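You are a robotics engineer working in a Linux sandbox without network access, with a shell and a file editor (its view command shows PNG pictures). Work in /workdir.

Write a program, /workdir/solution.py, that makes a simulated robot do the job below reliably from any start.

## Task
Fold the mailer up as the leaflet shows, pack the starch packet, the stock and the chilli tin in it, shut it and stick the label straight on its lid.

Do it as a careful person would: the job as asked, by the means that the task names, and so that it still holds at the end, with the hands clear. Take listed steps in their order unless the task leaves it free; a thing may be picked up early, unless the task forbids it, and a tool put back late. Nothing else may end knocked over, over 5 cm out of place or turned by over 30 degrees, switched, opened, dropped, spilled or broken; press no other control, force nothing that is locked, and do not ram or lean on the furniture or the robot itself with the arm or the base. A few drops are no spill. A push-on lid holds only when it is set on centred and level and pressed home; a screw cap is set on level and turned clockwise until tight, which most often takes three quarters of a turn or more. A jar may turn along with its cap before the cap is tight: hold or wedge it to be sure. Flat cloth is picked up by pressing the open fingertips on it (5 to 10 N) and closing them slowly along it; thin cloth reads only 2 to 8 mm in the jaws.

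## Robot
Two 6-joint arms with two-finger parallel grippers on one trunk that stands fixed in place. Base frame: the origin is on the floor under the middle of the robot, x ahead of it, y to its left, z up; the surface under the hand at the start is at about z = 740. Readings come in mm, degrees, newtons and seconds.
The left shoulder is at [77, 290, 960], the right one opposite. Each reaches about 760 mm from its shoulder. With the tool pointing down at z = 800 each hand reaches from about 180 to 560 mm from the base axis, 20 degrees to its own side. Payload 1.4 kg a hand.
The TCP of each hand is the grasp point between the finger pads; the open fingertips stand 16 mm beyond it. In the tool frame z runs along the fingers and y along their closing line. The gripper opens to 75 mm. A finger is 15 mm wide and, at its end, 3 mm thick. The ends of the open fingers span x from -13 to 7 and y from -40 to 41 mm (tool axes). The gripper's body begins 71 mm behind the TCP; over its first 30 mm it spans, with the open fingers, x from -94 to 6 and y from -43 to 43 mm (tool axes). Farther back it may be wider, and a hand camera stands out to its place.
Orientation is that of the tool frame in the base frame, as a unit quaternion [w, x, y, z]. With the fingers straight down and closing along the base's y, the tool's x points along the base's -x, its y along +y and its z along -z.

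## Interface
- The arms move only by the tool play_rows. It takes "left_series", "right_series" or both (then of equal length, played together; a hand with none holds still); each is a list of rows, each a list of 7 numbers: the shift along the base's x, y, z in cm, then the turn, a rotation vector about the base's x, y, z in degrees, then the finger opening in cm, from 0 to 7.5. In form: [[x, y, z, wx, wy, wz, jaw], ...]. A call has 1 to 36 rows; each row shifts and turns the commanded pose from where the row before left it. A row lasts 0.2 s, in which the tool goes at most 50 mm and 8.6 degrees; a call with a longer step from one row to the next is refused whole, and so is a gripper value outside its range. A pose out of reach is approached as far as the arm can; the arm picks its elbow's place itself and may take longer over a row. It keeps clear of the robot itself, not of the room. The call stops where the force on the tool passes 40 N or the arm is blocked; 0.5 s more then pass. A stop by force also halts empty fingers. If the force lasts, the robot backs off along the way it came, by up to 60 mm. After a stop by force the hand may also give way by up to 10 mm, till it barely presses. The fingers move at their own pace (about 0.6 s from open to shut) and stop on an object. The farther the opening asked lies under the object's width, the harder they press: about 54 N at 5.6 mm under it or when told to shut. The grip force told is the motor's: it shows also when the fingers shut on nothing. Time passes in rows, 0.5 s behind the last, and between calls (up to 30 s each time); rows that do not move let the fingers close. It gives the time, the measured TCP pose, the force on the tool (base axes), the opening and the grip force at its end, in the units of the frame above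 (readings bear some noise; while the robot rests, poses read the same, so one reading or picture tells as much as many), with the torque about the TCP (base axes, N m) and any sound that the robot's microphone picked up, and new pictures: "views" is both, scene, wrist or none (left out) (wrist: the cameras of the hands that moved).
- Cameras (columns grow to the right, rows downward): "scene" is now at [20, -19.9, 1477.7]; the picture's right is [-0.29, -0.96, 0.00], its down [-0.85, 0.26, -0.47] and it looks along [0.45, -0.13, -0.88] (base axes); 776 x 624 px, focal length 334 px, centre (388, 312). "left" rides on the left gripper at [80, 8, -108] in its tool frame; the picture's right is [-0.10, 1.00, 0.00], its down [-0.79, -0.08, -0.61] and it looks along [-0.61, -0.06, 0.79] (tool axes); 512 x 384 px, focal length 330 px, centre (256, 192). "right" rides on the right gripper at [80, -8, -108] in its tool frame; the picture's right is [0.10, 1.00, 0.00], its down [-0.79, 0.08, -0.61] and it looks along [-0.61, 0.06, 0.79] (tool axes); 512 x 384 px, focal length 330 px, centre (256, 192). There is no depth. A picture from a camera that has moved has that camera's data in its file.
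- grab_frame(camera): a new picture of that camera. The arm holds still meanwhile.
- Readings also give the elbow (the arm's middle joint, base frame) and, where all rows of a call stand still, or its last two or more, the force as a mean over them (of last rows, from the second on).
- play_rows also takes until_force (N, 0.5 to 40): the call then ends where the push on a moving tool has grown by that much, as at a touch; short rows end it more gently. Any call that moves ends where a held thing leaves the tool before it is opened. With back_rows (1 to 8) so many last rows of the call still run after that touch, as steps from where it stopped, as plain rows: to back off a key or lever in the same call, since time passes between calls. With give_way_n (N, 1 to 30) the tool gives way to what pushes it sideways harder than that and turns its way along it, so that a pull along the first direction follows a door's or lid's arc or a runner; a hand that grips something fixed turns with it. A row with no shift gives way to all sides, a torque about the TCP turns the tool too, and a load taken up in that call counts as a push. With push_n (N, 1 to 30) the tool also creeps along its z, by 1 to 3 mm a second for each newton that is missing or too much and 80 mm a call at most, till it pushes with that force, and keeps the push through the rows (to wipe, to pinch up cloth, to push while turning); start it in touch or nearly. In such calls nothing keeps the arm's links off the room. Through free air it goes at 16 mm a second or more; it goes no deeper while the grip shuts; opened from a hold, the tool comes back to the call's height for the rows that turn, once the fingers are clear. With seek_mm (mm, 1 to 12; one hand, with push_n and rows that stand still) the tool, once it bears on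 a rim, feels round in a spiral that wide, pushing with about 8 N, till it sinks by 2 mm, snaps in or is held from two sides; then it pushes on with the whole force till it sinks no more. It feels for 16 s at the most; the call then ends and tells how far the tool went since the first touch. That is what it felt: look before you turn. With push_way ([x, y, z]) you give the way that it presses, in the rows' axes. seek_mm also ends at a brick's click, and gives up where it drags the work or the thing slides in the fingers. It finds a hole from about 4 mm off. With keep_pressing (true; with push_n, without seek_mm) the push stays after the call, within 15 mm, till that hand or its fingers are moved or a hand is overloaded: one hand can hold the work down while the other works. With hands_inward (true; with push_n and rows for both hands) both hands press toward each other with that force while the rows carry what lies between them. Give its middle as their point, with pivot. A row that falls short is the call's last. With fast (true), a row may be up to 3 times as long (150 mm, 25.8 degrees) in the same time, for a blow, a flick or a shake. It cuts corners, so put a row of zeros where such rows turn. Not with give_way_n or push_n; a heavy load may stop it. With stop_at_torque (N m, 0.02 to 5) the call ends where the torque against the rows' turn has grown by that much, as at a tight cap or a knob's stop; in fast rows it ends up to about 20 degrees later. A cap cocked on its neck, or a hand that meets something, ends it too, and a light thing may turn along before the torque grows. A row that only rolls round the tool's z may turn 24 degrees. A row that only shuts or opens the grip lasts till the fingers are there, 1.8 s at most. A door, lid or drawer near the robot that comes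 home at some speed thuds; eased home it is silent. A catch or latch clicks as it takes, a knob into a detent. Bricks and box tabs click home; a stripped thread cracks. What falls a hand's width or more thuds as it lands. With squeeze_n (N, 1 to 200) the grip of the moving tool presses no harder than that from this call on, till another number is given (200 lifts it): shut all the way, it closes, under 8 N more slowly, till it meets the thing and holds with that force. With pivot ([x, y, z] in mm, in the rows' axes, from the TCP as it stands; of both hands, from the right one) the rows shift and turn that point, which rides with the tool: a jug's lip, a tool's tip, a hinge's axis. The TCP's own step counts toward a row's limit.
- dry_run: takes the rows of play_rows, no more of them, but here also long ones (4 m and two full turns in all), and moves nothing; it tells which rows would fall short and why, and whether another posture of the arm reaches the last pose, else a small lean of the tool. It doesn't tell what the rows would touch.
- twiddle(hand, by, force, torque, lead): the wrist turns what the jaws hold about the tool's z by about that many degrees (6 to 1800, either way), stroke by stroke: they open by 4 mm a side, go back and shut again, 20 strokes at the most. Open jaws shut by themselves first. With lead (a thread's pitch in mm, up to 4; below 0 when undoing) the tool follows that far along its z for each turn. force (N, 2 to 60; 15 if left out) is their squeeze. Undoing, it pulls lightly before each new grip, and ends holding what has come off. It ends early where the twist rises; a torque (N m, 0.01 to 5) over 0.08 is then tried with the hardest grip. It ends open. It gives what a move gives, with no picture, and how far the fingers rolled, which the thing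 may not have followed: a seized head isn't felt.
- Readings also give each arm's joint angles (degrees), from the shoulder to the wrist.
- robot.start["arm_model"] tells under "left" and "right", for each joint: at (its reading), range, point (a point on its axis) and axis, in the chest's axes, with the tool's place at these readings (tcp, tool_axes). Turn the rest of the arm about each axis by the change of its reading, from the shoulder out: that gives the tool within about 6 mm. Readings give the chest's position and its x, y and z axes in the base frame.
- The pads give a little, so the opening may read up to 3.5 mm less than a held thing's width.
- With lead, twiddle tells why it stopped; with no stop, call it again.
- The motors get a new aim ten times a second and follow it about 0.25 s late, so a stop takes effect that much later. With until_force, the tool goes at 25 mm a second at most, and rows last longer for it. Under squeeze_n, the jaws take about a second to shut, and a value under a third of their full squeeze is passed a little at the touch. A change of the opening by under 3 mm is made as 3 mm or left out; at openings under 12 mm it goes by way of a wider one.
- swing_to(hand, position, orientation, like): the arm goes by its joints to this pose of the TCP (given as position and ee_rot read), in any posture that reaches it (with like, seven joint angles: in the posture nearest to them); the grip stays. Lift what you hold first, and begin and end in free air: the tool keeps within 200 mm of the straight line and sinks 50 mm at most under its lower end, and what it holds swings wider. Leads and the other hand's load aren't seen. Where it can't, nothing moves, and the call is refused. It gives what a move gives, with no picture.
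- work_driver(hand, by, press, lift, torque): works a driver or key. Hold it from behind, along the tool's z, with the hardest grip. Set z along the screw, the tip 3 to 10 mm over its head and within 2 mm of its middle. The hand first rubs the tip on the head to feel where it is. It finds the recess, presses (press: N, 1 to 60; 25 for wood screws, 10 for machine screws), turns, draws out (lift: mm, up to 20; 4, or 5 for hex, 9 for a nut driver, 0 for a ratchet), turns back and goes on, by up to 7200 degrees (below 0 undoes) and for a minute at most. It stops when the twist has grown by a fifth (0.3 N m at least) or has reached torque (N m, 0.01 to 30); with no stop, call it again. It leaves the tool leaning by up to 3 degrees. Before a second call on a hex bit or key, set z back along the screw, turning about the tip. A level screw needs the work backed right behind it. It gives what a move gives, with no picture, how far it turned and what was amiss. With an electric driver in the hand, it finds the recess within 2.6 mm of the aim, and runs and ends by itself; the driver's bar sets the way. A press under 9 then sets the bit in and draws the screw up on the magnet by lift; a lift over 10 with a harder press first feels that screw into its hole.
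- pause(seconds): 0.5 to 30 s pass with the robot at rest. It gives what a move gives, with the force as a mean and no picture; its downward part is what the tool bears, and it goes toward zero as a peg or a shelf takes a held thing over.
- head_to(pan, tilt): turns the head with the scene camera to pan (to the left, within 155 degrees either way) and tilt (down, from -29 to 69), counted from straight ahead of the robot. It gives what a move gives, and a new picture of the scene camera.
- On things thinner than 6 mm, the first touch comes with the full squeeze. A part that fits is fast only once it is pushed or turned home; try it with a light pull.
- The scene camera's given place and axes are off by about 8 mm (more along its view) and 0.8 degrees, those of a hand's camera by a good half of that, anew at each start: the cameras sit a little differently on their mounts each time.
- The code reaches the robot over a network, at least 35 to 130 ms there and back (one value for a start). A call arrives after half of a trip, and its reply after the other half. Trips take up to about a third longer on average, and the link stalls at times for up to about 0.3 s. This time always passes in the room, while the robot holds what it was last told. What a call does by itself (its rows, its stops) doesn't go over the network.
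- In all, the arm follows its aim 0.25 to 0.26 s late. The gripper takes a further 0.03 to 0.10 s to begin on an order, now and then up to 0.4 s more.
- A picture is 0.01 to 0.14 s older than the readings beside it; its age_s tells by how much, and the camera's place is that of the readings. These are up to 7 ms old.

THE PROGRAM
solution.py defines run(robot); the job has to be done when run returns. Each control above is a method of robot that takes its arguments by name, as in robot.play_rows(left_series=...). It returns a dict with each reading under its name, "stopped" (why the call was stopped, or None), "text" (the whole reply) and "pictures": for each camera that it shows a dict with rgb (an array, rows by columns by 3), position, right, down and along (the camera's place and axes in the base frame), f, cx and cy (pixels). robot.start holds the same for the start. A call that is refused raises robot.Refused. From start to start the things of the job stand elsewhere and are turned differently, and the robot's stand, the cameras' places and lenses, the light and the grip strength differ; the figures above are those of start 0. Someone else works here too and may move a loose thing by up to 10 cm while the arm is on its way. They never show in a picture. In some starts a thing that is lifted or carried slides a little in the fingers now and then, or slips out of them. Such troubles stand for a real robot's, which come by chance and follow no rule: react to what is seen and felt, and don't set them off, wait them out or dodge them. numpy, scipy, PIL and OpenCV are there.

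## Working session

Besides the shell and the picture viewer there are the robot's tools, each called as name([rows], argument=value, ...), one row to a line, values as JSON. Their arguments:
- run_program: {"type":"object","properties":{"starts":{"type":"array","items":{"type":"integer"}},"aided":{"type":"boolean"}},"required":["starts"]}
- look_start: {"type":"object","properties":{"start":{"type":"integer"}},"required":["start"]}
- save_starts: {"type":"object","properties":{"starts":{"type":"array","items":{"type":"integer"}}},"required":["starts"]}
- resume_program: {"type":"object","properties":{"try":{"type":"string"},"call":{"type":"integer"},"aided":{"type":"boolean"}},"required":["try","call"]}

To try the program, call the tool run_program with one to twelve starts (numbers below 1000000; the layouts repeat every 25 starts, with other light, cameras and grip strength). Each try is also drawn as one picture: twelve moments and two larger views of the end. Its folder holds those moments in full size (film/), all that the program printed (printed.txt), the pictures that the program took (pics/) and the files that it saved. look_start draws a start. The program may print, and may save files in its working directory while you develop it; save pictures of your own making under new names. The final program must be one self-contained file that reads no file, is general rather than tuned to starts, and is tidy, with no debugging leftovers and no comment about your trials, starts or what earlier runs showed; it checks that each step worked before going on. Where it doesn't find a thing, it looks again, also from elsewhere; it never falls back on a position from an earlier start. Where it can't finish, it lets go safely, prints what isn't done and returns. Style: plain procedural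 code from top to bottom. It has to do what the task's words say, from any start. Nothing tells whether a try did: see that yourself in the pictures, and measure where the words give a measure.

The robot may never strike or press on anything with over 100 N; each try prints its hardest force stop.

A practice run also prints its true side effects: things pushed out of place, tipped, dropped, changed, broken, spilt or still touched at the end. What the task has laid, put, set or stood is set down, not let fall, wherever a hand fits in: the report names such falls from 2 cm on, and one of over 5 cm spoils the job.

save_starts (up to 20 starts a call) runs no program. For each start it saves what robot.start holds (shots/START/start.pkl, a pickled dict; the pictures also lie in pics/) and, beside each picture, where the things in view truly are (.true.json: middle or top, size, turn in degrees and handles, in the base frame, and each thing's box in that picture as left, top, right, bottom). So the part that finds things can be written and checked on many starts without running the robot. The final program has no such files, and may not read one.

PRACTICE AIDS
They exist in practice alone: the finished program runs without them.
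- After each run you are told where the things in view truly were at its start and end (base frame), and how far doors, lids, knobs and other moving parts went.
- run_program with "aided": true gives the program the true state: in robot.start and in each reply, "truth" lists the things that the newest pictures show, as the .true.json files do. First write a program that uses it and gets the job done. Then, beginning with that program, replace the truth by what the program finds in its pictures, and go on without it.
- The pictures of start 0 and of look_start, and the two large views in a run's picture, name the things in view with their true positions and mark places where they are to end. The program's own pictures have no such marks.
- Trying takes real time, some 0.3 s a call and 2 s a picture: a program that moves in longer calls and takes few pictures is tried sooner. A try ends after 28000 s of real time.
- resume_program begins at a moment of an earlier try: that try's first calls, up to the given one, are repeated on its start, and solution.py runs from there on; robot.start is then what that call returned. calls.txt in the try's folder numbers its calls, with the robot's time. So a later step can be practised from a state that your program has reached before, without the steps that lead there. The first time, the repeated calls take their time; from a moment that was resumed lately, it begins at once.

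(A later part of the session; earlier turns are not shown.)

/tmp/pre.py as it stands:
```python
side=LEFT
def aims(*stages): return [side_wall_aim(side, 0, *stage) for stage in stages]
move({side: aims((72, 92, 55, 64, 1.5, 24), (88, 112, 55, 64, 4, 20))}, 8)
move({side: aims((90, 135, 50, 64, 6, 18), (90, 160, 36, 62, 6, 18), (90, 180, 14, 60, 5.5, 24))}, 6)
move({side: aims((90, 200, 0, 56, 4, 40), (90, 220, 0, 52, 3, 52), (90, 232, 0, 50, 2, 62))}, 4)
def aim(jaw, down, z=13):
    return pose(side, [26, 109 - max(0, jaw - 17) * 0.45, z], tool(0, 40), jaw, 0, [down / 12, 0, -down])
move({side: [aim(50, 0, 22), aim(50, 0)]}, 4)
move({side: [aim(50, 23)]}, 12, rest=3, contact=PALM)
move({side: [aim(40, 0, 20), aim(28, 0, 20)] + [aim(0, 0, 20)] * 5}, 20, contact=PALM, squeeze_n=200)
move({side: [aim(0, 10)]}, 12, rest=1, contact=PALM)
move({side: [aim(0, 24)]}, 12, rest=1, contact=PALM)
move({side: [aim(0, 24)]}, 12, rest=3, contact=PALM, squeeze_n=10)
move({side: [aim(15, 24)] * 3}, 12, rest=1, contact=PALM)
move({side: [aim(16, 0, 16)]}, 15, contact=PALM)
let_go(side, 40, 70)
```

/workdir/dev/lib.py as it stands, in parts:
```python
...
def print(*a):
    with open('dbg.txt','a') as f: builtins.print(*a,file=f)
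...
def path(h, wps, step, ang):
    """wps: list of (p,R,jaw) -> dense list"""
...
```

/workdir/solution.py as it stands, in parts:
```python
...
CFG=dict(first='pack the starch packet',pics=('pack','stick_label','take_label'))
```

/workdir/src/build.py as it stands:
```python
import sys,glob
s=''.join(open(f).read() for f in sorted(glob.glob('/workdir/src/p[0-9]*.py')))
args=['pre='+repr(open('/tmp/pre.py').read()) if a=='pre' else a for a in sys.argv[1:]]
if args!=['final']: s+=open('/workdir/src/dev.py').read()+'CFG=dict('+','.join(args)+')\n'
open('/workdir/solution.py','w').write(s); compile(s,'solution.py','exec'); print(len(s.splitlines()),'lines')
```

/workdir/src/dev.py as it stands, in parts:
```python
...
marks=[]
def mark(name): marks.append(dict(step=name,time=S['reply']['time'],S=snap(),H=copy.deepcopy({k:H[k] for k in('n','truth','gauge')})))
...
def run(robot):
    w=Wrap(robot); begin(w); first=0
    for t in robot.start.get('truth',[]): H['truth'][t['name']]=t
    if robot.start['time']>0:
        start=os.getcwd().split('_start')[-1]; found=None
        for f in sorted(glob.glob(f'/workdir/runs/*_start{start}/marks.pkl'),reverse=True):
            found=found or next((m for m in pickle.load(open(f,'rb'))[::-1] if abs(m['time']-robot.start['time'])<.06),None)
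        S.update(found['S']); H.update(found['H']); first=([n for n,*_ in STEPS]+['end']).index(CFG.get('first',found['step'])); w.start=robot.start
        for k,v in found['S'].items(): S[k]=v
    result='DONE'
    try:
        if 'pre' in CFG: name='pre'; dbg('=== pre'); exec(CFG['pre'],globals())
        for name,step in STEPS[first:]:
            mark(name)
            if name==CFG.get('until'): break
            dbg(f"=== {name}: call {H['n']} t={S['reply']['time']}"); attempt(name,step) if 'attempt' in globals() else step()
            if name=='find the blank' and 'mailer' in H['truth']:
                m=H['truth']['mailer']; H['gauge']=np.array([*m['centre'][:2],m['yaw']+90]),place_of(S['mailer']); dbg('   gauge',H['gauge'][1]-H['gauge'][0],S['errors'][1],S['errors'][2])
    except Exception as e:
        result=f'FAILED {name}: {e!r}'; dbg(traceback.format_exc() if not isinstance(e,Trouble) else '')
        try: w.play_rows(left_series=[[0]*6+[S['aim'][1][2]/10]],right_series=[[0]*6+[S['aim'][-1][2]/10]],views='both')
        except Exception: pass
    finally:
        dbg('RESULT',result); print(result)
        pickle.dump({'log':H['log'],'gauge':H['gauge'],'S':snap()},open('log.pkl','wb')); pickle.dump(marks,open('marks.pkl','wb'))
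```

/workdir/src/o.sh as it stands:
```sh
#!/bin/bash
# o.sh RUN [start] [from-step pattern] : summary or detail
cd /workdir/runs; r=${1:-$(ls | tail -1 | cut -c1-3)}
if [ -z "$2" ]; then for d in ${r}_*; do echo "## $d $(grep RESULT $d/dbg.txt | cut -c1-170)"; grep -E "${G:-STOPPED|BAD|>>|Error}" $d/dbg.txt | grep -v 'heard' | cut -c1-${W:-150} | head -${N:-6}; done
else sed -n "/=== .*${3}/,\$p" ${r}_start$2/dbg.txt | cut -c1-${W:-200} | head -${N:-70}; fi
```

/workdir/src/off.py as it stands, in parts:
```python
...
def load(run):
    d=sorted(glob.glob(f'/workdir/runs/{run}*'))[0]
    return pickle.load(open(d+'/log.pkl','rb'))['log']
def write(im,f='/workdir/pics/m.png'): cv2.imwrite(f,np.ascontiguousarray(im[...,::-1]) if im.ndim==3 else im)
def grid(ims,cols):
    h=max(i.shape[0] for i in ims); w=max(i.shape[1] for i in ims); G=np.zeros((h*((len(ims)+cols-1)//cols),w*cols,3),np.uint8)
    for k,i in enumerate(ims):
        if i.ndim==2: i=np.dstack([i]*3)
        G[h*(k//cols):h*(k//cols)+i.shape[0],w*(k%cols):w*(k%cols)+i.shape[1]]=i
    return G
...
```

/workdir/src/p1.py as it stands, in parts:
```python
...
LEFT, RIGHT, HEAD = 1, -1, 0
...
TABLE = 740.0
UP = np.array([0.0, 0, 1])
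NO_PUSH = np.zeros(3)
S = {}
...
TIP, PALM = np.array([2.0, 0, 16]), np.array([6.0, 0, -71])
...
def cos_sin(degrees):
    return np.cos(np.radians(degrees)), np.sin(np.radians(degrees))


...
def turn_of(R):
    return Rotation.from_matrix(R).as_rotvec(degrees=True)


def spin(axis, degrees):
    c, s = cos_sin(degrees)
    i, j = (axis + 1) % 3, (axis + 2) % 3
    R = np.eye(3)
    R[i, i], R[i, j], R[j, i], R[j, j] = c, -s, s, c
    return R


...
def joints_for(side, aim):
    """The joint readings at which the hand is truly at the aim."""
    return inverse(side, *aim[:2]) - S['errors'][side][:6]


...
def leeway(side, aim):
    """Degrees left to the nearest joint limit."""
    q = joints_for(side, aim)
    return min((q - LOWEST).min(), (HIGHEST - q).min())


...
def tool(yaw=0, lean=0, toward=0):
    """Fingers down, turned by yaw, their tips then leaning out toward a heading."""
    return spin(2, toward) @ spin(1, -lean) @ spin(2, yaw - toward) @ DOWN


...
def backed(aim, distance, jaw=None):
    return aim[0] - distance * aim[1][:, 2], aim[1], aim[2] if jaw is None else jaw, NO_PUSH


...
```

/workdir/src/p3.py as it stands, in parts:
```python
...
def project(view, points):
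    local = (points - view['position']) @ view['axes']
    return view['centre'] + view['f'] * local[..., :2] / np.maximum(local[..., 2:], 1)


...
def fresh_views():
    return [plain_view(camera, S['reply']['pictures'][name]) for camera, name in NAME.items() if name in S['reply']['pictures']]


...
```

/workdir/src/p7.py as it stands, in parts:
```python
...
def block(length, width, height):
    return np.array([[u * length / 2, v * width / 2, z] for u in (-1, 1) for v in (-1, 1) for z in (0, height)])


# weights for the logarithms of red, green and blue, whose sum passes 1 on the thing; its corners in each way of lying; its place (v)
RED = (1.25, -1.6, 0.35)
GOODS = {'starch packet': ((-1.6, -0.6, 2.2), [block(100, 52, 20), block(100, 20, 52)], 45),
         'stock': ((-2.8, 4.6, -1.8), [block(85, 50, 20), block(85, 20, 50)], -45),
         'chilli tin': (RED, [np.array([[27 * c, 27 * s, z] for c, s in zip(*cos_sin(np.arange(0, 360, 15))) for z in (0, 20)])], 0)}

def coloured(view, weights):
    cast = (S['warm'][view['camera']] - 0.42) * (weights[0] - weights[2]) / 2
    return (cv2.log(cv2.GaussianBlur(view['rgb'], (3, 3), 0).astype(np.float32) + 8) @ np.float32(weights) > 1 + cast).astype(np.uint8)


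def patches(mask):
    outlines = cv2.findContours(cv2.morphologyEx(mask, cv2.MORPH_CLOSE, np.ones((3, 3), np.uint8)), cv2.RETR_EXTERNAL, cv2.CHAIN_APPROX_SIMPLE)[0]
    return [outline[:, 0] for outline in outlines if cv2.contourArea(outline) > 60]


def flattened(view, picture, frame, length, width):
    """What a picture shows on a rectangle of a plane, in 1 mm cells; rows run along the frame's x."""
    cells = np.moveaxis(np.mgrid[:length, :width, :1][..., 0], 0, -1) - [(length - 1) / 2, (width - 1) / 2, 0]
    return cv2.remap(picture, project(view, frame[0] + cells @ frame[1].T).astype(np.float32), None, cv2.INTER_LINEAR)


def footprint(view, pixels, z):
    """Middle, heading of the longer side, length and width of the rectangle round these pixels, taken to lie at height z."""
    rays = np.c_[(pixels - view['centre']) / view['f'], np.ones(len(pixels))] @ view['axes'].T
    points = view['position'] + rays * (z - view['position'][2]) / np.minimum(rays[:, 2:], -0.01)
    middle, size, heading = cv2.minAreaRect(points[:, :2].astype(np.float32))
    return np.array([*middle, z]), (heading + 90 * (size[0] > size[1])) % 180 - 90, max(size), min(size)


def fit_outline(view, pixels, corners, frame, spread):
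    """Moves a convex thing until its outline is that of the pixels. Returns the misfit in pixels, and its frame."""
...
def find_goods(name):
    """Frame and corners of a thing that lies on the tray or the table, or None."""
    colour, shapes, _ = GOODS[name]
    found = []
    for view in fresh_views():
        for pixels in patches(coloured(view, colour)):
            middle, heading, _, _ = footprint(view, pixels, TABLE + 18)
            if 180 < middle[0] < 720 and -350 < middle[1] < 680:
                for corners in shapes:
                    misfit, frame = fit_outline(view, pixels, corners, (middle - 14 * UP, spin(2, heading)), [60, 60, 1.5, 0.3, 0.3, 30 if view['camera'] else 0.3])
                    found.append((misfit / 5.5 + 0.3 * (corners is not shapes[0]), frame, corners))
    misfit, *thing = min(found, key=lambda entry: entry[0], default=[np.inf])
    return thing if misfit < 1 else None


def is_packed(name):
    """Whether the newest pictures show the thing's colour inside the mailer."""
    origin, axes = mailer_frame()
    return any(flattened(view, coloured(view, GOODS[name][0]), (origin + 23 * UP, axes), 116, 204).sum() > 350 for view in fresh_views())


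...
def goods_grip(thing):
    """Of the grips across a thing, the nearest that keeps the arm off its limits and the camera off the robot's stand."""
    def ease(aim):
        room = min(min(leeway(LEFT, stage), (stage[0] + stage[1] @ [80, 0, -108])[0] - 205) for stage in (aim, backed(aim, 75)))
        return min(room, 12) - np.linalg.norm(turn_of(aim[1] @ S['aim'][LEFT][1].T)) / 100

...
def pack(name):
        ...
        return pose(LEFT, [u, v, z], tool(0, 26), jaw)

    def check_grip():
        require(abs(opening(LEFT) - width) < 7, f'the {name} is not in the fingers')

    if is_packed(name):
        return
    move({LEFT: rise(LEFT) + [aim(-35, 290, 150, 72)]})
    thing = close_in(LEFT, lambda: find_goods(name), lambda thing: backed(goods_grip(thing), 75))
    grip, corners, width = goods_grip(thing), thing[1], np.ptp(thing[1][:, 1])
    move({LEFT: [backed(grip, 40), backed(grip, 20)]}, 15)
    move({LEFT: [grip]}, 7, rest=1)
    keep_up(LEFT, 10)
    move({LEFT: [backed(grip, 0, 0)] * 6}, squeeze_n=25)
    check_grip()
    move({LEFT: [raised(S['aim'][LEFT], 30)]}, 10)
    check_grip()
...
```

resume_program(try="066_start7", call=175, aided=true)

```text
start 7: the program crashed; ended at 460 s after 0 calls; force stops 0; side effects: none; picture: runs/072_start7/film.png
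truly, at the start (base frame, mm): mailer middle [407.0, 20.0, 741.0], turned -102.0 degrees; starch packet middle [406.0, 382.0, 754.0], turned -80.0 degrees; mailer inside top [410.0, 19.0, 743.0], turned -102.0 degrees; stock middle [495.0, 393.0, 754.0], turned -80.0 degrees; chilli tin middle [316.0, 370.0, 754.0], turned -83.0 degrees; label middle [415.0, -372.0, 815.0], turned -76.0 degrees; mailer left front ear middle [341.0, 175.0, 741.0], turned to -0.0 degrees (shut 90.0, open 0.0); label feeder middle [450.0, -363.0, 777.0], turned -76.0 degrees; mailer left wall top middle [447.0, 205.0, 741.0], turned to 0.0 degrees (shut 90.0, open 0.0); mailer left inner wall middle [455.0, 244.0, 741.0], turned to 0.0 degrees (shut 90.0, open 0.0); mailer left outer wall middle [439.0, 166.0, 741.0], turned to 0.0 degrees (shut 90.0, open 0.0); white goods tray middle [403.0, 381.0, 747.0], turned -83.0 degrees; mailer right inner wall middle [358.0, -204.0, 741.0], turned to 0.0 degrees (shut 90.0, open 0.0); mailer front wall middle [311.0, 41.0, 741.0], turned to 0.0 degrees (shut 90.0, open 0.0); mailer right wall top middle [366.0, -166.0, 741.0], turned to 0.0 degrees (shut 90.0, open 0.0); mailer left back ear middle [530.0, 134.0, 741.0], turned to 0.0 degrees (shut 90.0, open 0.0)
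truly, at the end (base frame, mm): mailer middle [378.0, 13.0, 741.0], turned -89.0 degrees; starch packet middle [406.0, 382.0, 754.0], turned -80.0 degrees; mailer inside top [382.0, 13.0, 743.0], turned -89.0 degrees; stock middle [495.0, 393.0, 754.0], turned -80.0 degrees; chilli tin middle [316.0, 370.0, 754.0], turned -83.0 degrees; label middle [415.0, -372.0, 815.0], turned -76.0 degrees; mailer left lid wing middle [445.0, 144.0, 874.0], turned to -1.3 degrees (shut 90.0, open 0.0); mailer right lid wing middle [450.0, -115.0, 874.0], turned to 0.0 degrees (shut 90.0, open 0.0); mailer left wall top middle [375.0, 123.0, 815.0], turned to 87.2 degrees (shut 90.0, open 0.0); mailer right wall top middle [380.0, -97.0, 815.0], turned to 90.0 degrees (shut 90.0, open 0.0); mailer left front ear middle [341.0, 122.0, 777.0], turned to 89.5 degrees (shut 90.0, open 0.0); mailer right front ear middle [345.0, -98.0, 777.0], turned to 89.5 degrees (shut 90.0, open 0.0); mailer left outer wall middle [375.0, 126.0, 778.0], turned to 89.6 degrees (shut 90.0, open 0.0); mailer right outer wall middle [380.0, -101.0, 778.0], turned to 89.6 degrees (shut 90.0, open 0.0); mailer left inner wall middle [376.0, 119.0, 779.0], turned to 92.3 degrees (shut 90.0, open 0.0); mailer right inner wall middle [380.0, -93.0, 779.0], turned to 89.4 degrees (shut 90.0, open 0.0)
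truly, parts that move: mailer left front ear turns from 90 (shut) to 0 (open) degrees: -0 at the start, -0 to 91.5 on the way, 89.5 at the end; mailer left wall top turns from 90 (shut) to 0 (open) degrees: 0 at the start, -0.1 to 89.2 on the way, 87.2 at the end; mailer left inner wall turns from 90 (shut) to 0 (open) degrees: 0 at the start, 0 to 123.5 on the way, 92.3 at the end; mailer left outer wall turns from 90 (shut) to 0 (open) degrees: 0 at the start, 0 to 90.4 on the way, 89.6 at the end; mailer right inner wall turns from 90 (shut) to 0 (open) degrees: 0 at the start, -1.6 to 109.9 on the way, 89.4 at the end; mailer front wall turns from 90 (shut) to 0 (open) degrees: 0 at the start, 0 to 89.1 on the way, 89.1 at the end; mailer right wall top turns from 90 (shut) to 0 (open) degrees: 0 at the start, -2.1 to 99.4 on the way, 90 at the end; mailer left back ear turns from 90 (shut) to 0 (open) degrees: 0 at the start, 0 to 94.8 on the way, 89.6 at the end
Traceback (most recent call last):
  File "solution.py", line 1557, in run
    S.update(found['S']); H.update(found['H']); first=([n for n,*_ in STEPS]+['end']).index(CFG.get('first',found['step'])); w.start=robot.start
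             ~~~~~^^^^^
TypeError: 'NoneType' object is not subscriptable
```

```bash
cd /workdir && tail -8 runs/066_start7/calls.txt | cut -c1-150; python3 -c "
import pickle
m=pickle.load(open('runs/066_start7/marks.pkl','rb'))
for k in m[-8:]: print(k['step'],k['time'],k['H']['n'])
"; tail -12 runs/066_start7/dbg.txt | cut -c1-200; ls runs/072_start7; ls runs/066_start7
```

```text
168 443.0 s play_rows
169 445.6 s play_rows
170 447.0 s play_rows
171 449.2 s play_rows
172 454.1 s play_rows
173 456.9 s play_rows
174 458.1 s play_rows
175 460.4 s play_rows
fold the right side wall 441.0 167
fold the right side wall 443.0 168
fold the right side wall 445.6 169
fold the right side wall 447.0 170
fold the right side wall 449.2 171
fold the right side wall 454.1 172
fold the right side wall 456.9 173
fold the right side wall 458.1 174
#167 fold_side_wall/latch_side_wall:991 R[20 -110 11]e[-7 -1 -6]F[2 2 26]w15 M[1 0 1] RT=90 RI=90
#168 fold_side_wall/latch_side_wall:992 R[27 -108 19]e[4 0 5]F[-1 0 2]w15 M[1 0 0]
#169 latch_side_wall/let_go:722 R[-18 -110 69]e[2 -1 -1]F[2 0 -2]w40 M[1 0 0]
#170 fold_side_wall:1002 R[-18 -109 156]e[2 0 0]F[0 -1 -3]w40 M[1 0 0]
#171 fold_side_wall/look:621 R[-49 -216 178]e[1 -1 -2]F[-4 -1 -1]w50 M[1 0 0]
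   see q=0.77 at [407.   2.  -0.] err[ 0.6 -0.5  0.6] LT+5 1.3s
#172 fold_side_wall/carry:742 L[-12 110 38]e[0 3 -2]F[0 0 3]w8.8 R[-17 -215 178]e[1 -1 -2]F[-3 0 -1]w50 M[-37 0 0]
#173 fold_side_wall/let_go:722 L[-43 110 113]e[-2 3 -1]F[1 0 -1]w40 M[1 3 0] LT=87
#174 fold_side_wall:1009 L[-42 110 154]e[-1 2 -1]F[-2 2 -2]w40 M[1 3 0]
#175 fold_side_wall/look:621 L[-51 215 178]e[0 2 -2]F[-2 0 0]w51 R[-51 -216 180]e[-1 2 0]F[2 0 0]w50 M[1 3 0]
   see q=0.79 at [370.   2.   0.] err[-0.3 -0.3  0.3] LT+6 0.9s
RESULT DONE
calls.txt
film
film.png
pics
printed.txt
solution.py
calls.txt
dbg.txt
film
film.png
log.pkl
marks.pkl
pics
printed.txt
solution.py
```

```bash
cd /workdir && python3 - <<'E'
import pickle
m=pickle.load(open('runs/066_start7/marks.pkl','rb')); L=pickle.load(open('runs/066_start7/log.pkl','rb'))
truth=dict(m[-1]['H']['truth'])
for t in L['log'][-1]['r'].get('truth',[]): truth[t['name']]=t
m.append(dict(step='pack the starch packet',time=L['log'][-1]['r']['time'],S=L['S'],H=dict(n=175,truth=truth,gauge=L['gauge'])))
pickle.dump(m,open('runs/066_start7/marks.pkl','wb')); print(m[-1]['time'], L['S'].keys())
E
python3 - <<'E'
p='/workdir/src/dev.py'; s=open(p).read()
s=s.replace("""    result='DONE'
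    try:""","""    result='DONE'; name=''
    try:""").replace("""    except Exception as e:
        result=""","""        mark(name if name==CFG.get('until') else 'end')
    except Exception as e:
        result=""")
open(p,'w').write(s)
E
python3 src/build.py "first='pack the starch packet'" "pics=('pack','stick_label','take_label')"
```

```text
460.4 dict_keys(['command', 'aim', 'lead', 'warm', 'holds', 'clicks', 'errors', 'mailer', 'random', 'room', 'tries'])
1576 lines
```

resume_program(try="066_start7", call=175, aided=true)

```text
start 7: the program ran to its end; ended at 499 s after 10 calls; force stops 0; side effects: none; picture: runs/073_start7/film.png
truly, at the start (base frame, mm): mailer middle [407.0, 20.0, 741.0], turned -102.0 degrees; starch packet middle [406.0, 382.0, 754.0], turned -80.0 degrees; mailer inside top [410.0, 19.0, 743.0], turned -102.0 degrees; stock middle [495.0, 393.0, 754.0], turned -80.0 degrees; chilli tin middle [316.0, 370.0, 754.0], turned -83.0 degrees; label middle [415.0, -372.0, 815.0], turned -76.0 degrees; mailer left front ear middle [341.0, 175.0, 741.0], turned to -0.0 degrees (shut 90.0, open 0.0); label feeder middle [450.0, -363.0, 777.0], turned -76.0 degrees; mailer left wall top middle [447.0, 205.0, 741.0], turned to 0.0 degrees (shut 90.0, open 0.0); mailer left inner wall middle [455.0, 244.0, 741.0], turned to 0.0 degrees (shut 90.0, open 0.0); mailer left outer wall middle [439.0, 166.0, 741.0], turned to 0.0 degrees (shut 90.0, open 0.0); white goods tray middle [403.0, 381.0, 747.0], turned -83.0 degrees; mailer right inner wall middle [358.0, -204.0, 741.0], turned to 0.0 degrees (shut 90.0, open 0.0); mailer front wall middle [311.0, 41.0, 741.0], turned to 0.0 degrees (shut 90.0, open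 0.0); mailer right wall top middle [366.0, -166.0, 741.0], turned to 0.0 degrees (shut 90.0, open 0.0); mailer left back ear middle [530.0, 134.0, 741.0], turned to 0.0 degrees (shut 90.0, open 0.0)
truly, at the end (base frame, mm): mailer middle [378.0, 13.0, 741.0], turned -89.0 degrees; starch packet middle [406.0, 382.0, 754.0], turned -80.0 degrees; mailer inside top [382.0, 13.0, 743.0], turned -89.0 degrees; stock middle [495.0, 393.0, 754.0], turned -80.0 degrees; chilli tin middle [316.0, 370.0, 754.0], turned -83.0 degrees; label middle [415.0, -372.0, 815.0], turned -76.0 degrees; white goods tray middle [403.0, 381.0, 747.0], turned -83.0 degrees; mailer right lid wing middle [450.0, -115.0, 874.0], turned to 0.0 degrees (shut 90.0, open 0.0); mailer right wall top middle [380.0, -97.0, 815.0], turned to 90.0 degrees (shut 90.0, open 0.0); mailer right front ear middle [345.0, -98.0, 777.0], turned to 89.5 degrees (shut 90.0, open 0.0); mailer right outer wall middle [380.0, -101.0, 778.0], turned to 89.6 degrees (shut 90.0, open 0.0); mailer right inner wall middle [380.0, -93.0, 779.0], turned to 89.4 degrees (shut 90.0, open 0.0); label feeder middle [450.0, -363.0, 777.0], turned -76.0 degrees; mailer tuck flap middle [460.0, 15.0, 966.0], turned to -1.3 degrees (shut 90.0, open 0.0); mailer lid middle [447.0, 14.0, 874.0], turned to -7.4 degrees (shut 90.0, open 0.0); mailer front wall middle [316.0, 12.0, 778.0], turned to 89.1 degrees (shut 90.0, open 0.0)
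truly, parts that move: mailer left front ear turns from 90 (shut) to 0 (open) degrees: -0 at the start, -0 to 89.5 on the way, 89.5 at the end; mailer left wall top turns from 90 (shut) to 0 (open) degrees: 0 at the start, 0 to 87.2 on the way, 87.2 at the end; mailer left inner wall turns from 90 (shut) to 0 (open) degrees: 0 at the start, 0 to 92.3 on the way, 92.3 at the end; mailer left outer wall turns from 90 (shut) to 0 (open) degrees: 0 at the start, 0 to 89.6 on the way, 89.6 at the end; mailer right inner wall turns from 90 (shut) to 0 (open) degrees: 0 at the start, 0 to 89.4 on the way, 89.4 at the end; mailer front wall turns from 90 (shut) to 0 (open) degrees: 0 at the start, 0 to 89.1 on the way, 89.1 at the end; mailer right wall top turns from 90 (shut) to 0 (open) degrees: 0 at the start, 0 to 90 on the way, 90 at the end; mailer left back ear turns from 90 (shut) to 0 (open) degrees: 0 at the start, 0 to 89.6 on the way, 89.6 at the end
FAILED pack the starch packet: Trouble('the thing does not keep its place')
```

```bash
cd /workdir && N=120 W=170 src/o.sh 073 7 "pack the starch"
```

```text
=== pack the starch packet: call 175 t=460.4
#176 pack:1177 L[-36 290 151]e[0 1 1]F[2 -1 1]w72 R[-51 -216 181]e[-1 2 1]F[3 1 0]w50 M[0 0 0] FW=89 BW=90 LID=-7 LFE=90 LBE=90 LO=90 LT=87 LI=92 RFE=90 RBE=90 RO=90 RT=9
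#177 close_in/seek:1133 L[-141 499 239]e[0 1 -1]F[-3 -3 -2]w72 M[0 0 0]
#178 pack/close_in:1145 L[21 396 76]e[1 -2 1]F[0 -1 2]w72 M[0 0 0]
#179 pack/close_in:1145 L[39 332 76]e[0 0 0]F[0 0 1]w72 M[0 0 0]
#180 close_in/seek:1133 L[-142 498 241]e[0 1 1]F[-2 -3 -1]w72 M[0 0 0]
#181 pack/close_in:1145 L[19 397 75]e[-1 -1 0]F[0 0 2]w72 M[0 0 0]
#182 pack/close_in:1145 L[39 331 74]e[0 0 -1]F[1 1 1]w72 M[0 0 0]
#183 close_in/seek:1133 L[-141 498 240]e[0 1 0]F[-3 -3 -3]w72 M[0 0 0]
#184 pack/close_in:1145 L[20 398 76]e[0 -1 1]F[-1 0 1]w72 M[0 0 0]

#185 <module>:74 L[20 398 76]e[0 0 1]F[-1 0 2]w72 R[-52 -215 181]e[-2 2 1]F[2 0 1]w50 M[0 0 0]
RESULT FAILED pack the starch packet: Trouble('the thing does not keep its place')
```

```bash
cd /workdir && python3 src/m.py 073_start7 177,178,179,182 ls 3 0.8; cat src/off.py
```

```text
"""offline helpers: exec the parts into this module"""
import os; os.environ['OMP_NUM_THREADS']='1'
import sys,glob,pickle,time
for f in sorted(glob.glob('/workdir/src/p[0-9]*.py')): exec(compile(open(f).read(),f,'exec'))
cv2.setNumThreads(1)
np.set_printoptions(precision=1,suppress=True,linewidth=200)
def load(run):
    d=sorted(glob.glob(f'/workdir/runs/{run}*'))[0]
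    return pickle.load(open(d+'/log.pkl','rb'))['log']
def write(im,f='/workdir/pics/m.png'): cv2.imwrite(f,np.ascontiguousarray(im[...,::-1]) if im.ndim==3 else im)
def grid(ims,cols):
    h=max(i.shape[0] for i in ims); w=max(i.shape[1] for i in ims); G=np.zeros((h*((len(ims)+cols-1)//cols),w*cols,3),np.uint8)
    for k,i in enumerate(ims):
        if i.ndim==2: i=np.dstack([i]*3)
        G[h*(k//cols):h*(k//cols)+i.shape[0],w*(k%cols):w*(k%cols)+i.shape[1]]=i
    return G
def overlay(views,x,scale=2,text=''):
    ims=[]
    for v,e in zip(views,model_edges(views,x)):
        k=scale if v['camera'] else scale*1.2
        im=cv2.resize(v['rgb'],None,fx=k,fy=k,interpolation=cv2.INTER_CUBIC); im=(255*(im/255.)**.7).astype(np.uint8)
        sc=lookup(v['fine'],e['bins'],e['pixels'])
        for p,n,s in zip(e['pixels'],e['normals'],sc):
            c=(0,255,0) if s>.05 else (90,90,255) if s==0 else (255,0,0); d=np.array([-n[1],n[0]])*1.2; q=(p+.5)*k-.5
            cv2.line(im,tuple(((q-d)*16).astype(int)),tuple(((q+d)*16).astype(int)),c,1,cv2.LINE_AA,4)
        if not v['camera'] and len(e['pixels']):
            c=np.clip(((e['pixels'].min(0)+e['pixels'].max(0))/2*k-[128*scale,96*scale]).astype(int),0,None); im=im[c[1]:c[1]+int(192*scale),c[0]:c[0]+int(256*scale)]
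        else: im=im[::-1,::-1]
        im=np.ascontiguousarray(im); cv2.putText(im,text+NAME[v['camera']][0],(2,12),0,.45,(255,255,0),1); ims.append(im)
    return ims
```

View /workdir/pics/m.png

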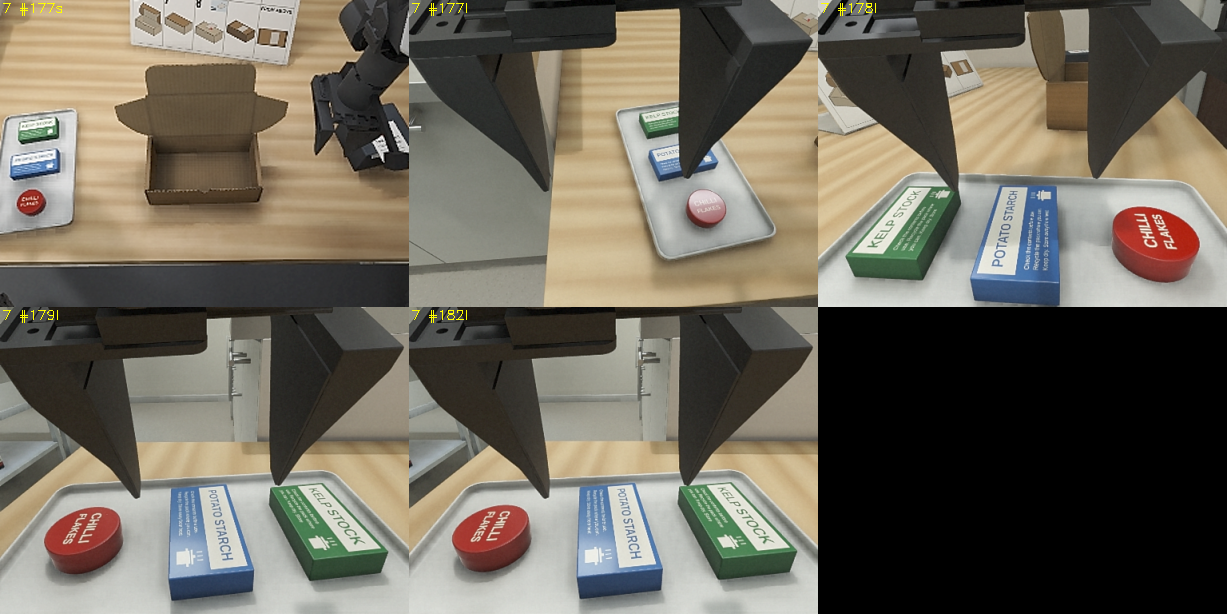

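```bash
cd /workdir && cat > /tmp/g.py <<'E'
import sys; sys.path.insert(0,'/workdir/src')
from off import *
D=pickle.load(open('/workdir/runs/073_start7/log.pkl','rb')); S.update(D['S'])
for l in D['log']:
    if l['n'] in (177,178,179):
        S['reply']=l['r']; S['aim']=l['aim']
        for name in GOODS:
            colour,shapes,_=GOODS[name]
            for view in fresh_views():
                for pixels in patches(coloured(view,colour)):
                    middle,heading,a,b=footprint(view,pixels,TABLE+18)
                    out=[]
                    for corners in shapes:
                        mis,fr=fit_outline(view,pixels,corners,(middle-14*UP,spin(2,heading)),[60,60,1.5,.3,.3,30 if view['camera'] else .3]); out.append((round(mis,1),fr[0].round(1),round(turn_of(fr[1])[2],1)))
                    print(l['n'],name,view['camera'],middle.round(),round(heading),round(a),round(b),out)
        th=find_goods('starch packet')
        if th:
            (o,A),c=th
            for R in (A,spin(2,180)@A):
                aim=([*o[:2],TABLE+8]-R@tool(0,26)@TIP,R@tool(0,26),72,NO_PUSH)
                print([(joints_for(LEFT,s).round(),round(leeway(LEFT,s)),round((s[0]+s[1]@[80,0,-108])[0]-205)) for s in (aim,backed(aim,75))])
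print(D['gauge'])
E
python3 /tmp/g.py
```

```text
177 starch packet 1 [385. 336. 758.] -44 53 22 [(np.float64(19.6), array([429. , 327.5, 742.6]), np.float64(-27.8)), (np.float64(14.0), array([453.1, 295.2, 677.1]), np.float64(-25.5))]
177 starch packet 1 [392. 403. 758.] 9 58 44 [(np.float64(9.3), array([458.3, 378.2, 678. ]), np.float64(-11.0)), (np.float64(9.4), array([440.3, 388.2, 677.9]), np.float64(8.2))]
177 starch packet 0 [391. 366. 758.] -70 105 46 [(np.float64(2.5), array([402.2, 369.7, 743.7]), np.float64(-70.2)), (np.float64(2.2), array([389. , 358. , 743.7]), np.float64(-70.2))]
177 starch packet 0 [ 685. 1112.  758.] 43 48 27 [(np.float64(8.8), array([ 720.3, 1136.2,  743.8]), np.float64(42.6)), (np.float64(9.3), array([ 698.6, 1122.3,  743.7]), np.float64(42.6))]
177 stock 1 [471. 397. 758.] 78 72 58 [(np.float64(4.3), array([518.4, 379. , 711.9]), np.float64(108.2)), (np.float64(5.8), array([494.9, 387.5, 719.7]), np.float64(105.5))]
177 stock 0 [484. 380. 758.] -80 87 43 [(np.float64(2.4), array([492. , 381.3, 743.8]), np.float64(-79.9)), (np.float64(2.4), array([477.2, 369.7, 743.8]), np.float64(-79.9))]
177 chilli tin 0 [313. 361. 758.] 89 53 48 [(np.float64(1.4), array([315.4, 362.4, 743.8]), np.float64(88.7))]
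[(array([-18.,  33., 114.,  31.,  66., -94.]), 24, 155), (array([ -24.,   25.,  109.,   48.,   66., -100.]), 18, 144)]
[(array([ -6.,  36., 108.,  42., 117., 100.]), 18, 239), (array([ -1.,  31., 100.,  59., 116., 106.]), 12, 251)]
178 starch packet 1 [430. 370. 758.] -81 95 2 [(np.float64(26.5), array([453.4, 347.7, 743.4]), np.float64(-59.8)), (np.float64(6.3), array([475.6, 281. , 648. ]), np.float64(-80.9))]
178 starch packet 1 [403. 374. 758.] -82 115 51 [(np.float64(3.2), array([405.5, 366.4, 735.8]), np.float64(-81.6)), (np.float64(8.8), array([405. , 364.3, 707.8]), np.float64(-98.8))]
178 stock 1 [489. 385. 758.] -80 99 60 [(np.float64(0.6), array([498.9, 375.9, 735. ]), np.float64(-80.1)), (np.float64(6.2), array([501.1, 374.8, 714.1]), np.float64(-95.0))]
178 chilli tin 1 [312. 364. 758.] -69 64 54 [(np.float64(2.2), array([310.8, 349.6, 732.4]), np.float64(-71.5))]
[(array([ -17.,   36.,  110.,   39.,   66., -105.]), 13, 182), (array([ -22.,   29.,  102.,   55.,   66., -111.]), 7, 178)]
[(array([ -5.,  35., 112.,  35., 117.,  88.]), 30, 219), (array([  0.,  27., 105.,  52., 117.,  94.]), 24, 223)]
179 starch packet 1 [389. 388. 758.] -81 71 25 [(np.float64(21.0), array([389. , 430.5, 743.8]), np.float64(-81.5)), (np.float64(7.1), array([365.6, 517.4, 643.9]), np.float64(-69.6))]
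179 starch packet 1 [406. 368. 758.] -81 115 51 [(np.float64(6.5), array([405.6, 378.3, 733.7]), np.float64(-83.0)), (np.float64(11.2), array([416.7, 389.2, 700.4]), np.float64(-105.5))]
179 stock 1 [491. 376. 758.] -82 101 58 [(np.float64(0.4), array([495.2, 386.4, 736.8]), np.float64(-81.4)), (np.float64(6.7), array([495.5, 385.5, 717.9]), np.float64(-67.4))]
179 chilli tin 1 [313. 361. 758.] 88 59 53 [(np.float64(2.4), array([297. , 385.6, 725.2]), np.float64(93.1))]
(array([407.,  20., -12.]), array([399.9,   9. , -13.1]))
```

```bash
cd /workdir && python3 - <<'E'
import json,glob
for s in (0,3,7,12):
    f=glob.glob(f'shots/{s}/pics/*scene.true.json')[0]; d=json.load(open(f))
    d=d if isinstance(d,list) else d.get('things',d)
    for t in d:
        if t['name'] in('starch packet','stock','chilli tin','label','white goods tray','label feeder'): print(s,{k:v for k,v in t.items() if k not in('box',)})
E
cat >> /tmp/g.py <<'E'
ims=[]
for l in D['log']:
    if l['n'] in (178,179):
        S['reply']=l['r']; view=fresh_views()[0]
        for name in GOODS:
            colour,shapes,_=GOODS[name]; m=coloured(view,colour); im=view['rgb'].copy(); im[m>0]=im[m>0]//2+[120,120,0]
            for pixels in patches(m):
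                if len(pixels)<20: continue
                middle,heading,a,b=footprint(view,pixels,TABLE+18)
                mis,fr=fit_outline(view,pixels,shapes[0],(middle-14*UP,spin(2,heading)),[60,60,.1,.3,.3,30])
                for q in project(view,fr[0]+shapes[0]@fr[1].T): cv2.circle(im,tuple(q.round().astype(int)),2,(255,0,255),-1)
                print(l['n'],name,round(mis,1),fr[0])
            ims.append(im[::-1,::-1][180:])
write(grid(ims,3))
E
python3 /tmp/g.py | tail -9
```

```text
0 {'name': 'starch packet', 'centre': [336.0, 230.0, 754.0], 'size': [100.0, 52.0, 20.0], 'yaw': -79.0, 'tilt': 0, 'foot_top_z': [744.0, 764.0]}
0 {'name': 'stock', 'centre': [425.0, 241.0, 754.0], 'size': [85.0, 50.0, 20.0], 'yaw': -79.0, 'tilt': 0, 'foot_top_z': [744.0, 764.0]}
0 {'name': 'chilli tin', 'centre': [246.0, 218.0, 754.0], 'size': [54.0, 54.0, 20.0], 'yaw': -82.0, 'tilt': 0, 'foot_top_z': [744.0, 764.0]}
0 {'name': 'label', 'centre': [290.0, -497.0, 815.0], 'size': [66.0, 95.0, 0.0], 'yaw': -88.0, 'tilt': 0, 'foot_top_z': [814.0, 816.0]}
0 {'name': 'white goods tray', 'centre': [333.0, 229.0, 747.0], 'size': [170.0, 290.0, 14.0], 'yaw': -82.0, 'tilt': 0, 'foot_top_z': [740.0, 754.0]}
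3 {'name': 'starch packet', 'centre': [449.0, 480.0, 754.0], 'size': [100.0, 52.0, 20.0], 'yaw': -92.0, 'tilt': 0, 'foot_top_z': [744.0, 764.0]}
3 {'name': 'stock', 'centre': [538.0, 472.0, 754.0], 'size': [85.0, 50.0, 20.0], 'yaw': -92.0, 'tilt': 0, 'foot_top_z': [744.0, 764.0]}
3 {'name': 'chilli tin', 'centre': [359.0, 489.0, 754.0], 'size': [54.0, 54.0, 20.0], 'yaw': -95.0, 'tilt': 0, 'foot_top_z': [744.0, 764.0]}
3 {'name': 'label', 'centre': [405.0, -308.0, 815.0], 'size': [66.0, 95.0, 0.0], 'yaw': -86.0, 'tilt': 0, 'foot_top_z': [814.0, 816.0]}
3 {'name': 'label feeder', 'centre': [440.0, -305.0, 777.0], 'size': [120.0, 118.0, 75.0], 'yaw': -86.0, 'tilt': 0, 'foot_top_z': [740.0, 815.0]}
3 {'name': 'white goods tray', 'centre': [446.0, 480.0, 747.0], 'size': [170.0, 290.0, 14.0], 'yaw': -95.0, 'tilt': 0, 'foot_top_z': [740.0, 754.0]}
7 {'name': 'starch packet', 'centre': [406.0, 382.0, 754.0], 'size': [100.0, 52.0, 20.0], 'yaw': -80.0, 'tilt': 0, 'foot_top_z': [744.0, 764.0]}
7 {'name': 'stock', 'centre': [495.0, 393.0, 754.0], 'size': [85.0, 50.0, 20.0], 'yaw': -80.0, 'tilt': 0, 'foot_top_z': [744.0, 764.0]}
7 {'name': 'chilli tin', 'centre': [316.0, 370.0, 754.0], 'size': [54.0, 54.0, 20.0], 'yaw': -83.0, 'tilt': 0, 'foot_top_z': [744.0, 764.0]}
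7 {'name': 'label', 'centre': [415.0, -372.0, 815.0], 'size': [66.0, 95.0, 0.0], 'yaw': -76.0, 'tilt': 0, 'foot_top_z': [814.0, 816.0]}
7 {'name': 'label feeder', 'centre': [450.0, -363.0, 777.0], 'size': [120.0, 118.0, 75.0], 'yaw': -76.0, 'tilt': 0, 'foot_top_z': [740.0, 815.0]}
7 {'name': 'white goods tray', 'centre': [403.0, 381.0, 747.0], 'size': [170.0, 290.0, 14.0], 'yaw': -83.0, 'tilt': 0, 'foot_top_z': [740.0, 754.0]}
12 {'name': 'starch packet', 'centre': [370.0, 480.0, 754.0], 'size': [100.0, 52.0, 20.0], 'yaw': -69.0, 'tilt': 0, 'foot_top_z': [744.0, 764.0]}
12 {'name': 'stock', 'centre': [455.0, 507.0, 754.0], 'size': [85.0, 50.0, 20.0], 'yaw': -69.0, 'tilt': 0, 'foot_top_z': [744.0, 764.0]}
12 {'name': 'chilli tin', 'centre': [284.0, 452.0, 754.0], 'size': [54.0, 54.0, 20.0], 'yaw': -72.0, 'tilt': 0, 'foot_top_z': [744.0, 764.0]}
12 {'name': 'label', 'centre': [334.0, -302.0, 815.0], 'size': [66.0, 95.0, 0.0], 'yaw': -87.0, 'tilt': 0, 'foot_top_z': [814.0, 816.0]}
12 {'name': 'label feeder', 'centre': [369.0, -301.0, 777.0], 'size': [120.0, 118.0, 75.0], 'yaw': -87.0, 'tilt': 0, 'foot_top_z': [740.0, 815.0]}
(array([407.,  20., -12.]), array([399.9,   9. , -13.1]))
178 starch packet 26.7 [450.5 345.9 744. ]
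178 starch packet 5.4 [404.2 371.7 744. ]
178 stock 2.9 [491.9 381.  744. ]
178 chilli tin 4.9 [315.  360.4 744. ]
179 starch packet 21.1 [389.1 430.3 744. ]
179 starch packet 8.2 [405.4 370.2 744. ]
179 stock 2.4 [491.9 380.8 744. ]
179 chilli tin 5.7 [309.9 368.9 744. ]
```

View /workdir/pics/m.png

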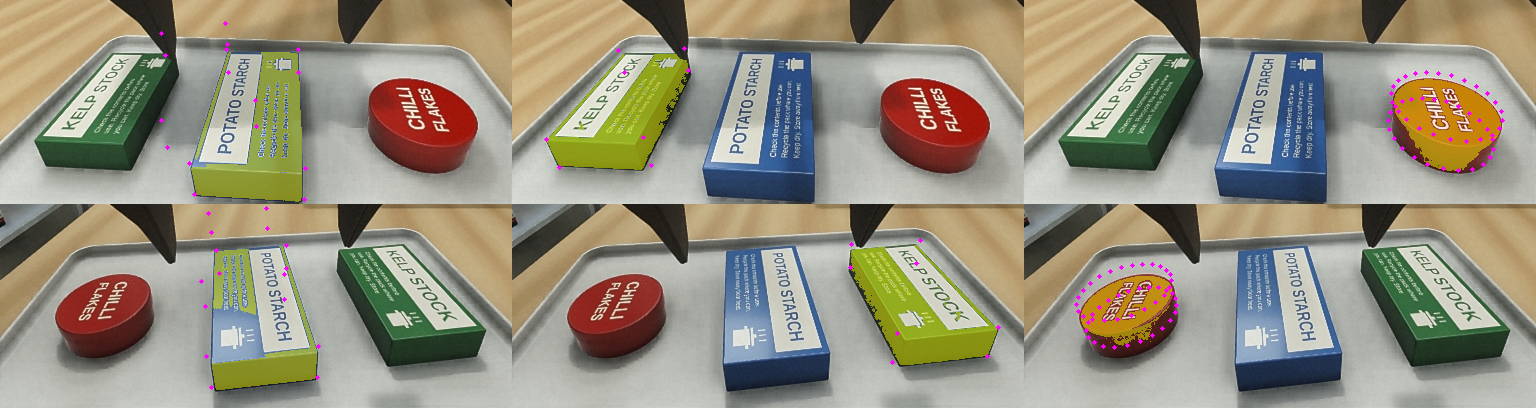

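```bash
cd /workdir && python3 - <<'E'
p='/workdir/src/p7.py'; s=open(p).read()
s=s.replace("""def coloured(view, weights):
    cast = (S['warm'][view['camera']] - 0.42) * (weights[0] - weights[2]) / 2
    return (cv2.log(cv2.GaussianBlur(view['rgb'], (3, 3), 0).astype(np.float32) + 8) @ np.float32(weights) > 1 + cast).astype(np.uint8)
""","""def coloured(view, weights, level=0.55):
    cast = (S['warm'][view['camera']] - 0.42) * (weights[0] - weights[2]) / 2
    return (cv2.log(cv2.GaussianBlur(view['rgb'], (3, 3), 0).astype(np.float32) + 8) @ np.float32(weights) > level + cast).astype(np.uint8)
""")
s=s.replace("[60, 60, 1.5, 0.3, 0.3, 30 if view['camera'] else 0.3]","[60, 60, 0.1, 0.05, 0.05, 30 if view['camera'] else 0.05]")
s=s.replace("flattened(view, coloured(view, GOODS[name][0]),","flattened(view, coloured(view, GOODS[name][0], 0.9),")
s=s.replace("return min(room, 12) - np.linalg.norm(turn_of(aim[1] @ S['aim'][LEFT][1].T)) / 100","return min(room, 15) - np.linalg.norm(turn_of(aim[1] @ S['aim'][LEFT][1].T)) / 14")
s=s.replace("backed(aim, 75)))","backed(aim, 85)))").replace("backed(goods_grip(thing), 75)","backed(goods_grip(thing), 85)")
open(p,'w').write(s)
E
sed -i "s/\[60,60,.1,.3,.3,30\]/[60,60,.1,.05,.05,30]/; s/if l\['n'\] in (178,179):/if l['n'] in (177,178,179):/" /tmp/g.py; python3 /tmp/g.py | tail -12;  python3 /tmp/g.py | grep "^177.* 0 \["
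```

```text
177 stock 5.8 [489.9 386.7 744. ]
177 chilli tin 5.9 [311.3 362.9 744. ]
178 starch packet 2.1 [404.  371.8 744. ]
178 stock 2.4 [491.3 381.3 744. ]
178 stock 39.7 [408.7 357.4 744. ]
178 stock 20.3 [393.8 352.6 744. ]
178 chilli tin 3.1 [315.2 361.7 744. ]
179 starch packet 1.9 [404.8 371.2 744. ]
179 stock 25.0 [384.4 474.4 744. ]
179 stock 32.4 [426.8 392.3 744. ]
179 stock 2.0 [491.6 380.3 744. ]
179 chilli tin 2.9 [315.2 362.  744. ]
177 starch packet 0 [398. 368. 758.] -77 104 55 [(np.float64(1.5), array([402.6, 370. , 743.8]), np.float64(-76.7)), (np.float64(2.0), array([392.1, 358.8, 743.9]), np.float64(-76.7))]
177 starch packet 0 [ 687. 1112.  758.] 29 60 29 [(np.float64(8.3), array([ 719.8, 1124.8,  743.8]), np.float64(29.5)), (np.float64(8.8), array([ 703.6, 1117.9,  743.7]), np.float64(29.5))]
177 stock 0 [484. 378. 758.] -74 92 51 [(np.float64(1.6), array([490.6, 379.9, 743.8]), np.float64(-74.1)), (np.float64(1.8), array([478.7, 369.8, 743.9]), np.float64(-74.1))]
177 chilli tin 0 [313. 359. 758.] 63 59 50 [(np.float64(0.7), array([315.1, 361.6, 743.9]), np.float64(63.0))]
```

View /workdir/pics/m.png

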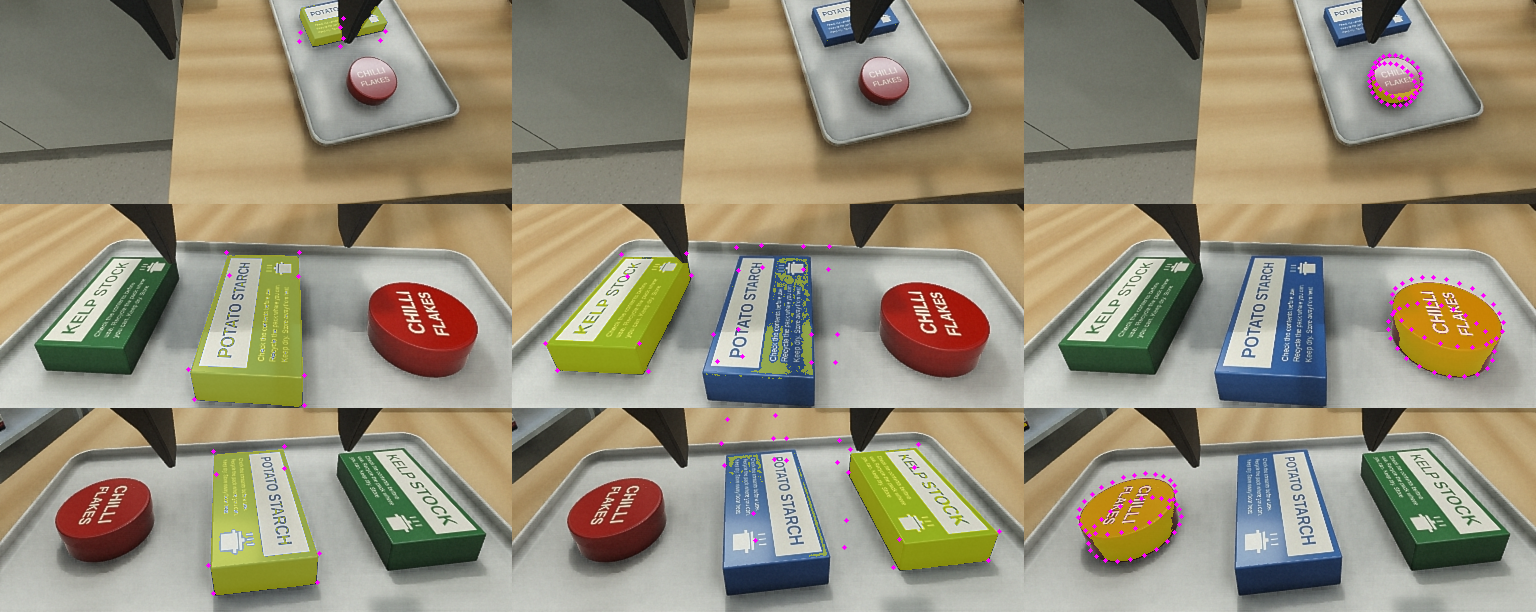

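```bash
cd /workdir && python3 - <<'E'
p='/workdir/src/p7.py'; s=open(p).read()
a=s.index("# weights for the log"); b=s.index("def patches")
s=s[:a]+'''def disc(diameter, height):
    return np.array([[c * diameter / 2, s * diameter / 2, z] for c, s in zip(*cos_sin(np.arange(0, 360, 15))) for z in (0, height)])


# colour (rows of weights for the logarithms of red, green and blue), corners in each way of lying, place in the mailer (v)
GOODS = {'starch packet': ([(-2, 0, 2), (0, -4, 4)], [block(100, 52, 20), block(100, 20, 52)], 45),
         'stock': ([(-3.7, 3.7, 0), (0, 3.7, -3.7)], [block(85, 50, 20), block(85, 20, 50)], -45),
         'chilli tin': ([(1.25, -1.6, 0.35)], [disc(54, 20)], 0)}


def coloured(view, colour, level=0.55):
    logs = cv2.log(cv2.GaussianBlur(view['rgb'], (3, 3), 0).astype(np.float32) + 8) - np.float32([0.5, 0, -0.5]) * np.float32(S['warm'][view['camera']] - 0.42)
    return ((logs @ np.float32(colour).T).min(2) > level).astype(np.uint8)


'''+s[b:]
open(p,'w').write(s)
E
python3 /tmp/g.py | tail -9;  python3 /tmp/g.py | grep "^177.* 0 \["; python3 src/build.py "first='pack the starch packet'" "pics=('pack','stick_label','take_label')"
```

```text
177 starch packet 12.9 [417.9 396.4 744. ]
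177 stock 6.3 [490.4 386.8 744. ]
177 chilli tin 5.9 [311.3 362.9 744. ]
178 starch packet 2.1 [404.  371.8 744. ]
178 stock 2.7 [491.4 381.  744. ]
178 chilli tin 3.1 [315.2 361.7 744. ]
179 starch packet 1.9 [404.8 371.2 744. ]
179 stock 2.2 [491.7 380.5 744. ]
179 chilli tin 2.9 [315.2 362.  744. ]
177 starch packet 0 [398. 368. 758.] -77 105 55 [(np.float64(1.5), array([402.6, 370. , 743.8]), np.float64(-76.7)), (np.float64(2.0), array([392.1, 358.8, 743.9]), np.float64(-76.7))]
177 starch packet 0 [ 687. 1112.  758.] 29 60 29 [(np.float64(8.3), array([ 719.8, 1124.8,  743.8]), np.float64(29.5)), (np.float64(8.8), array([ 703.6, 1117.9,  743.7]), np.float64(29.5))]
177 stock 0 [486. 380. 758.] -80 87 47 [(np.float64(1.9), array([491.9, 380.9, 743.8]), np.float64(-79.9)), (np.float64(2.1), array([478.8, 370.4, 743.8]), np.float64(-79.8))]
177 chilli tin 0 [313. 359. 758.] 63 59 50 [(np.float64(0.7), array([315.1, 361.6, 743.9]), np.float64(63.0))]
1579 lines
```

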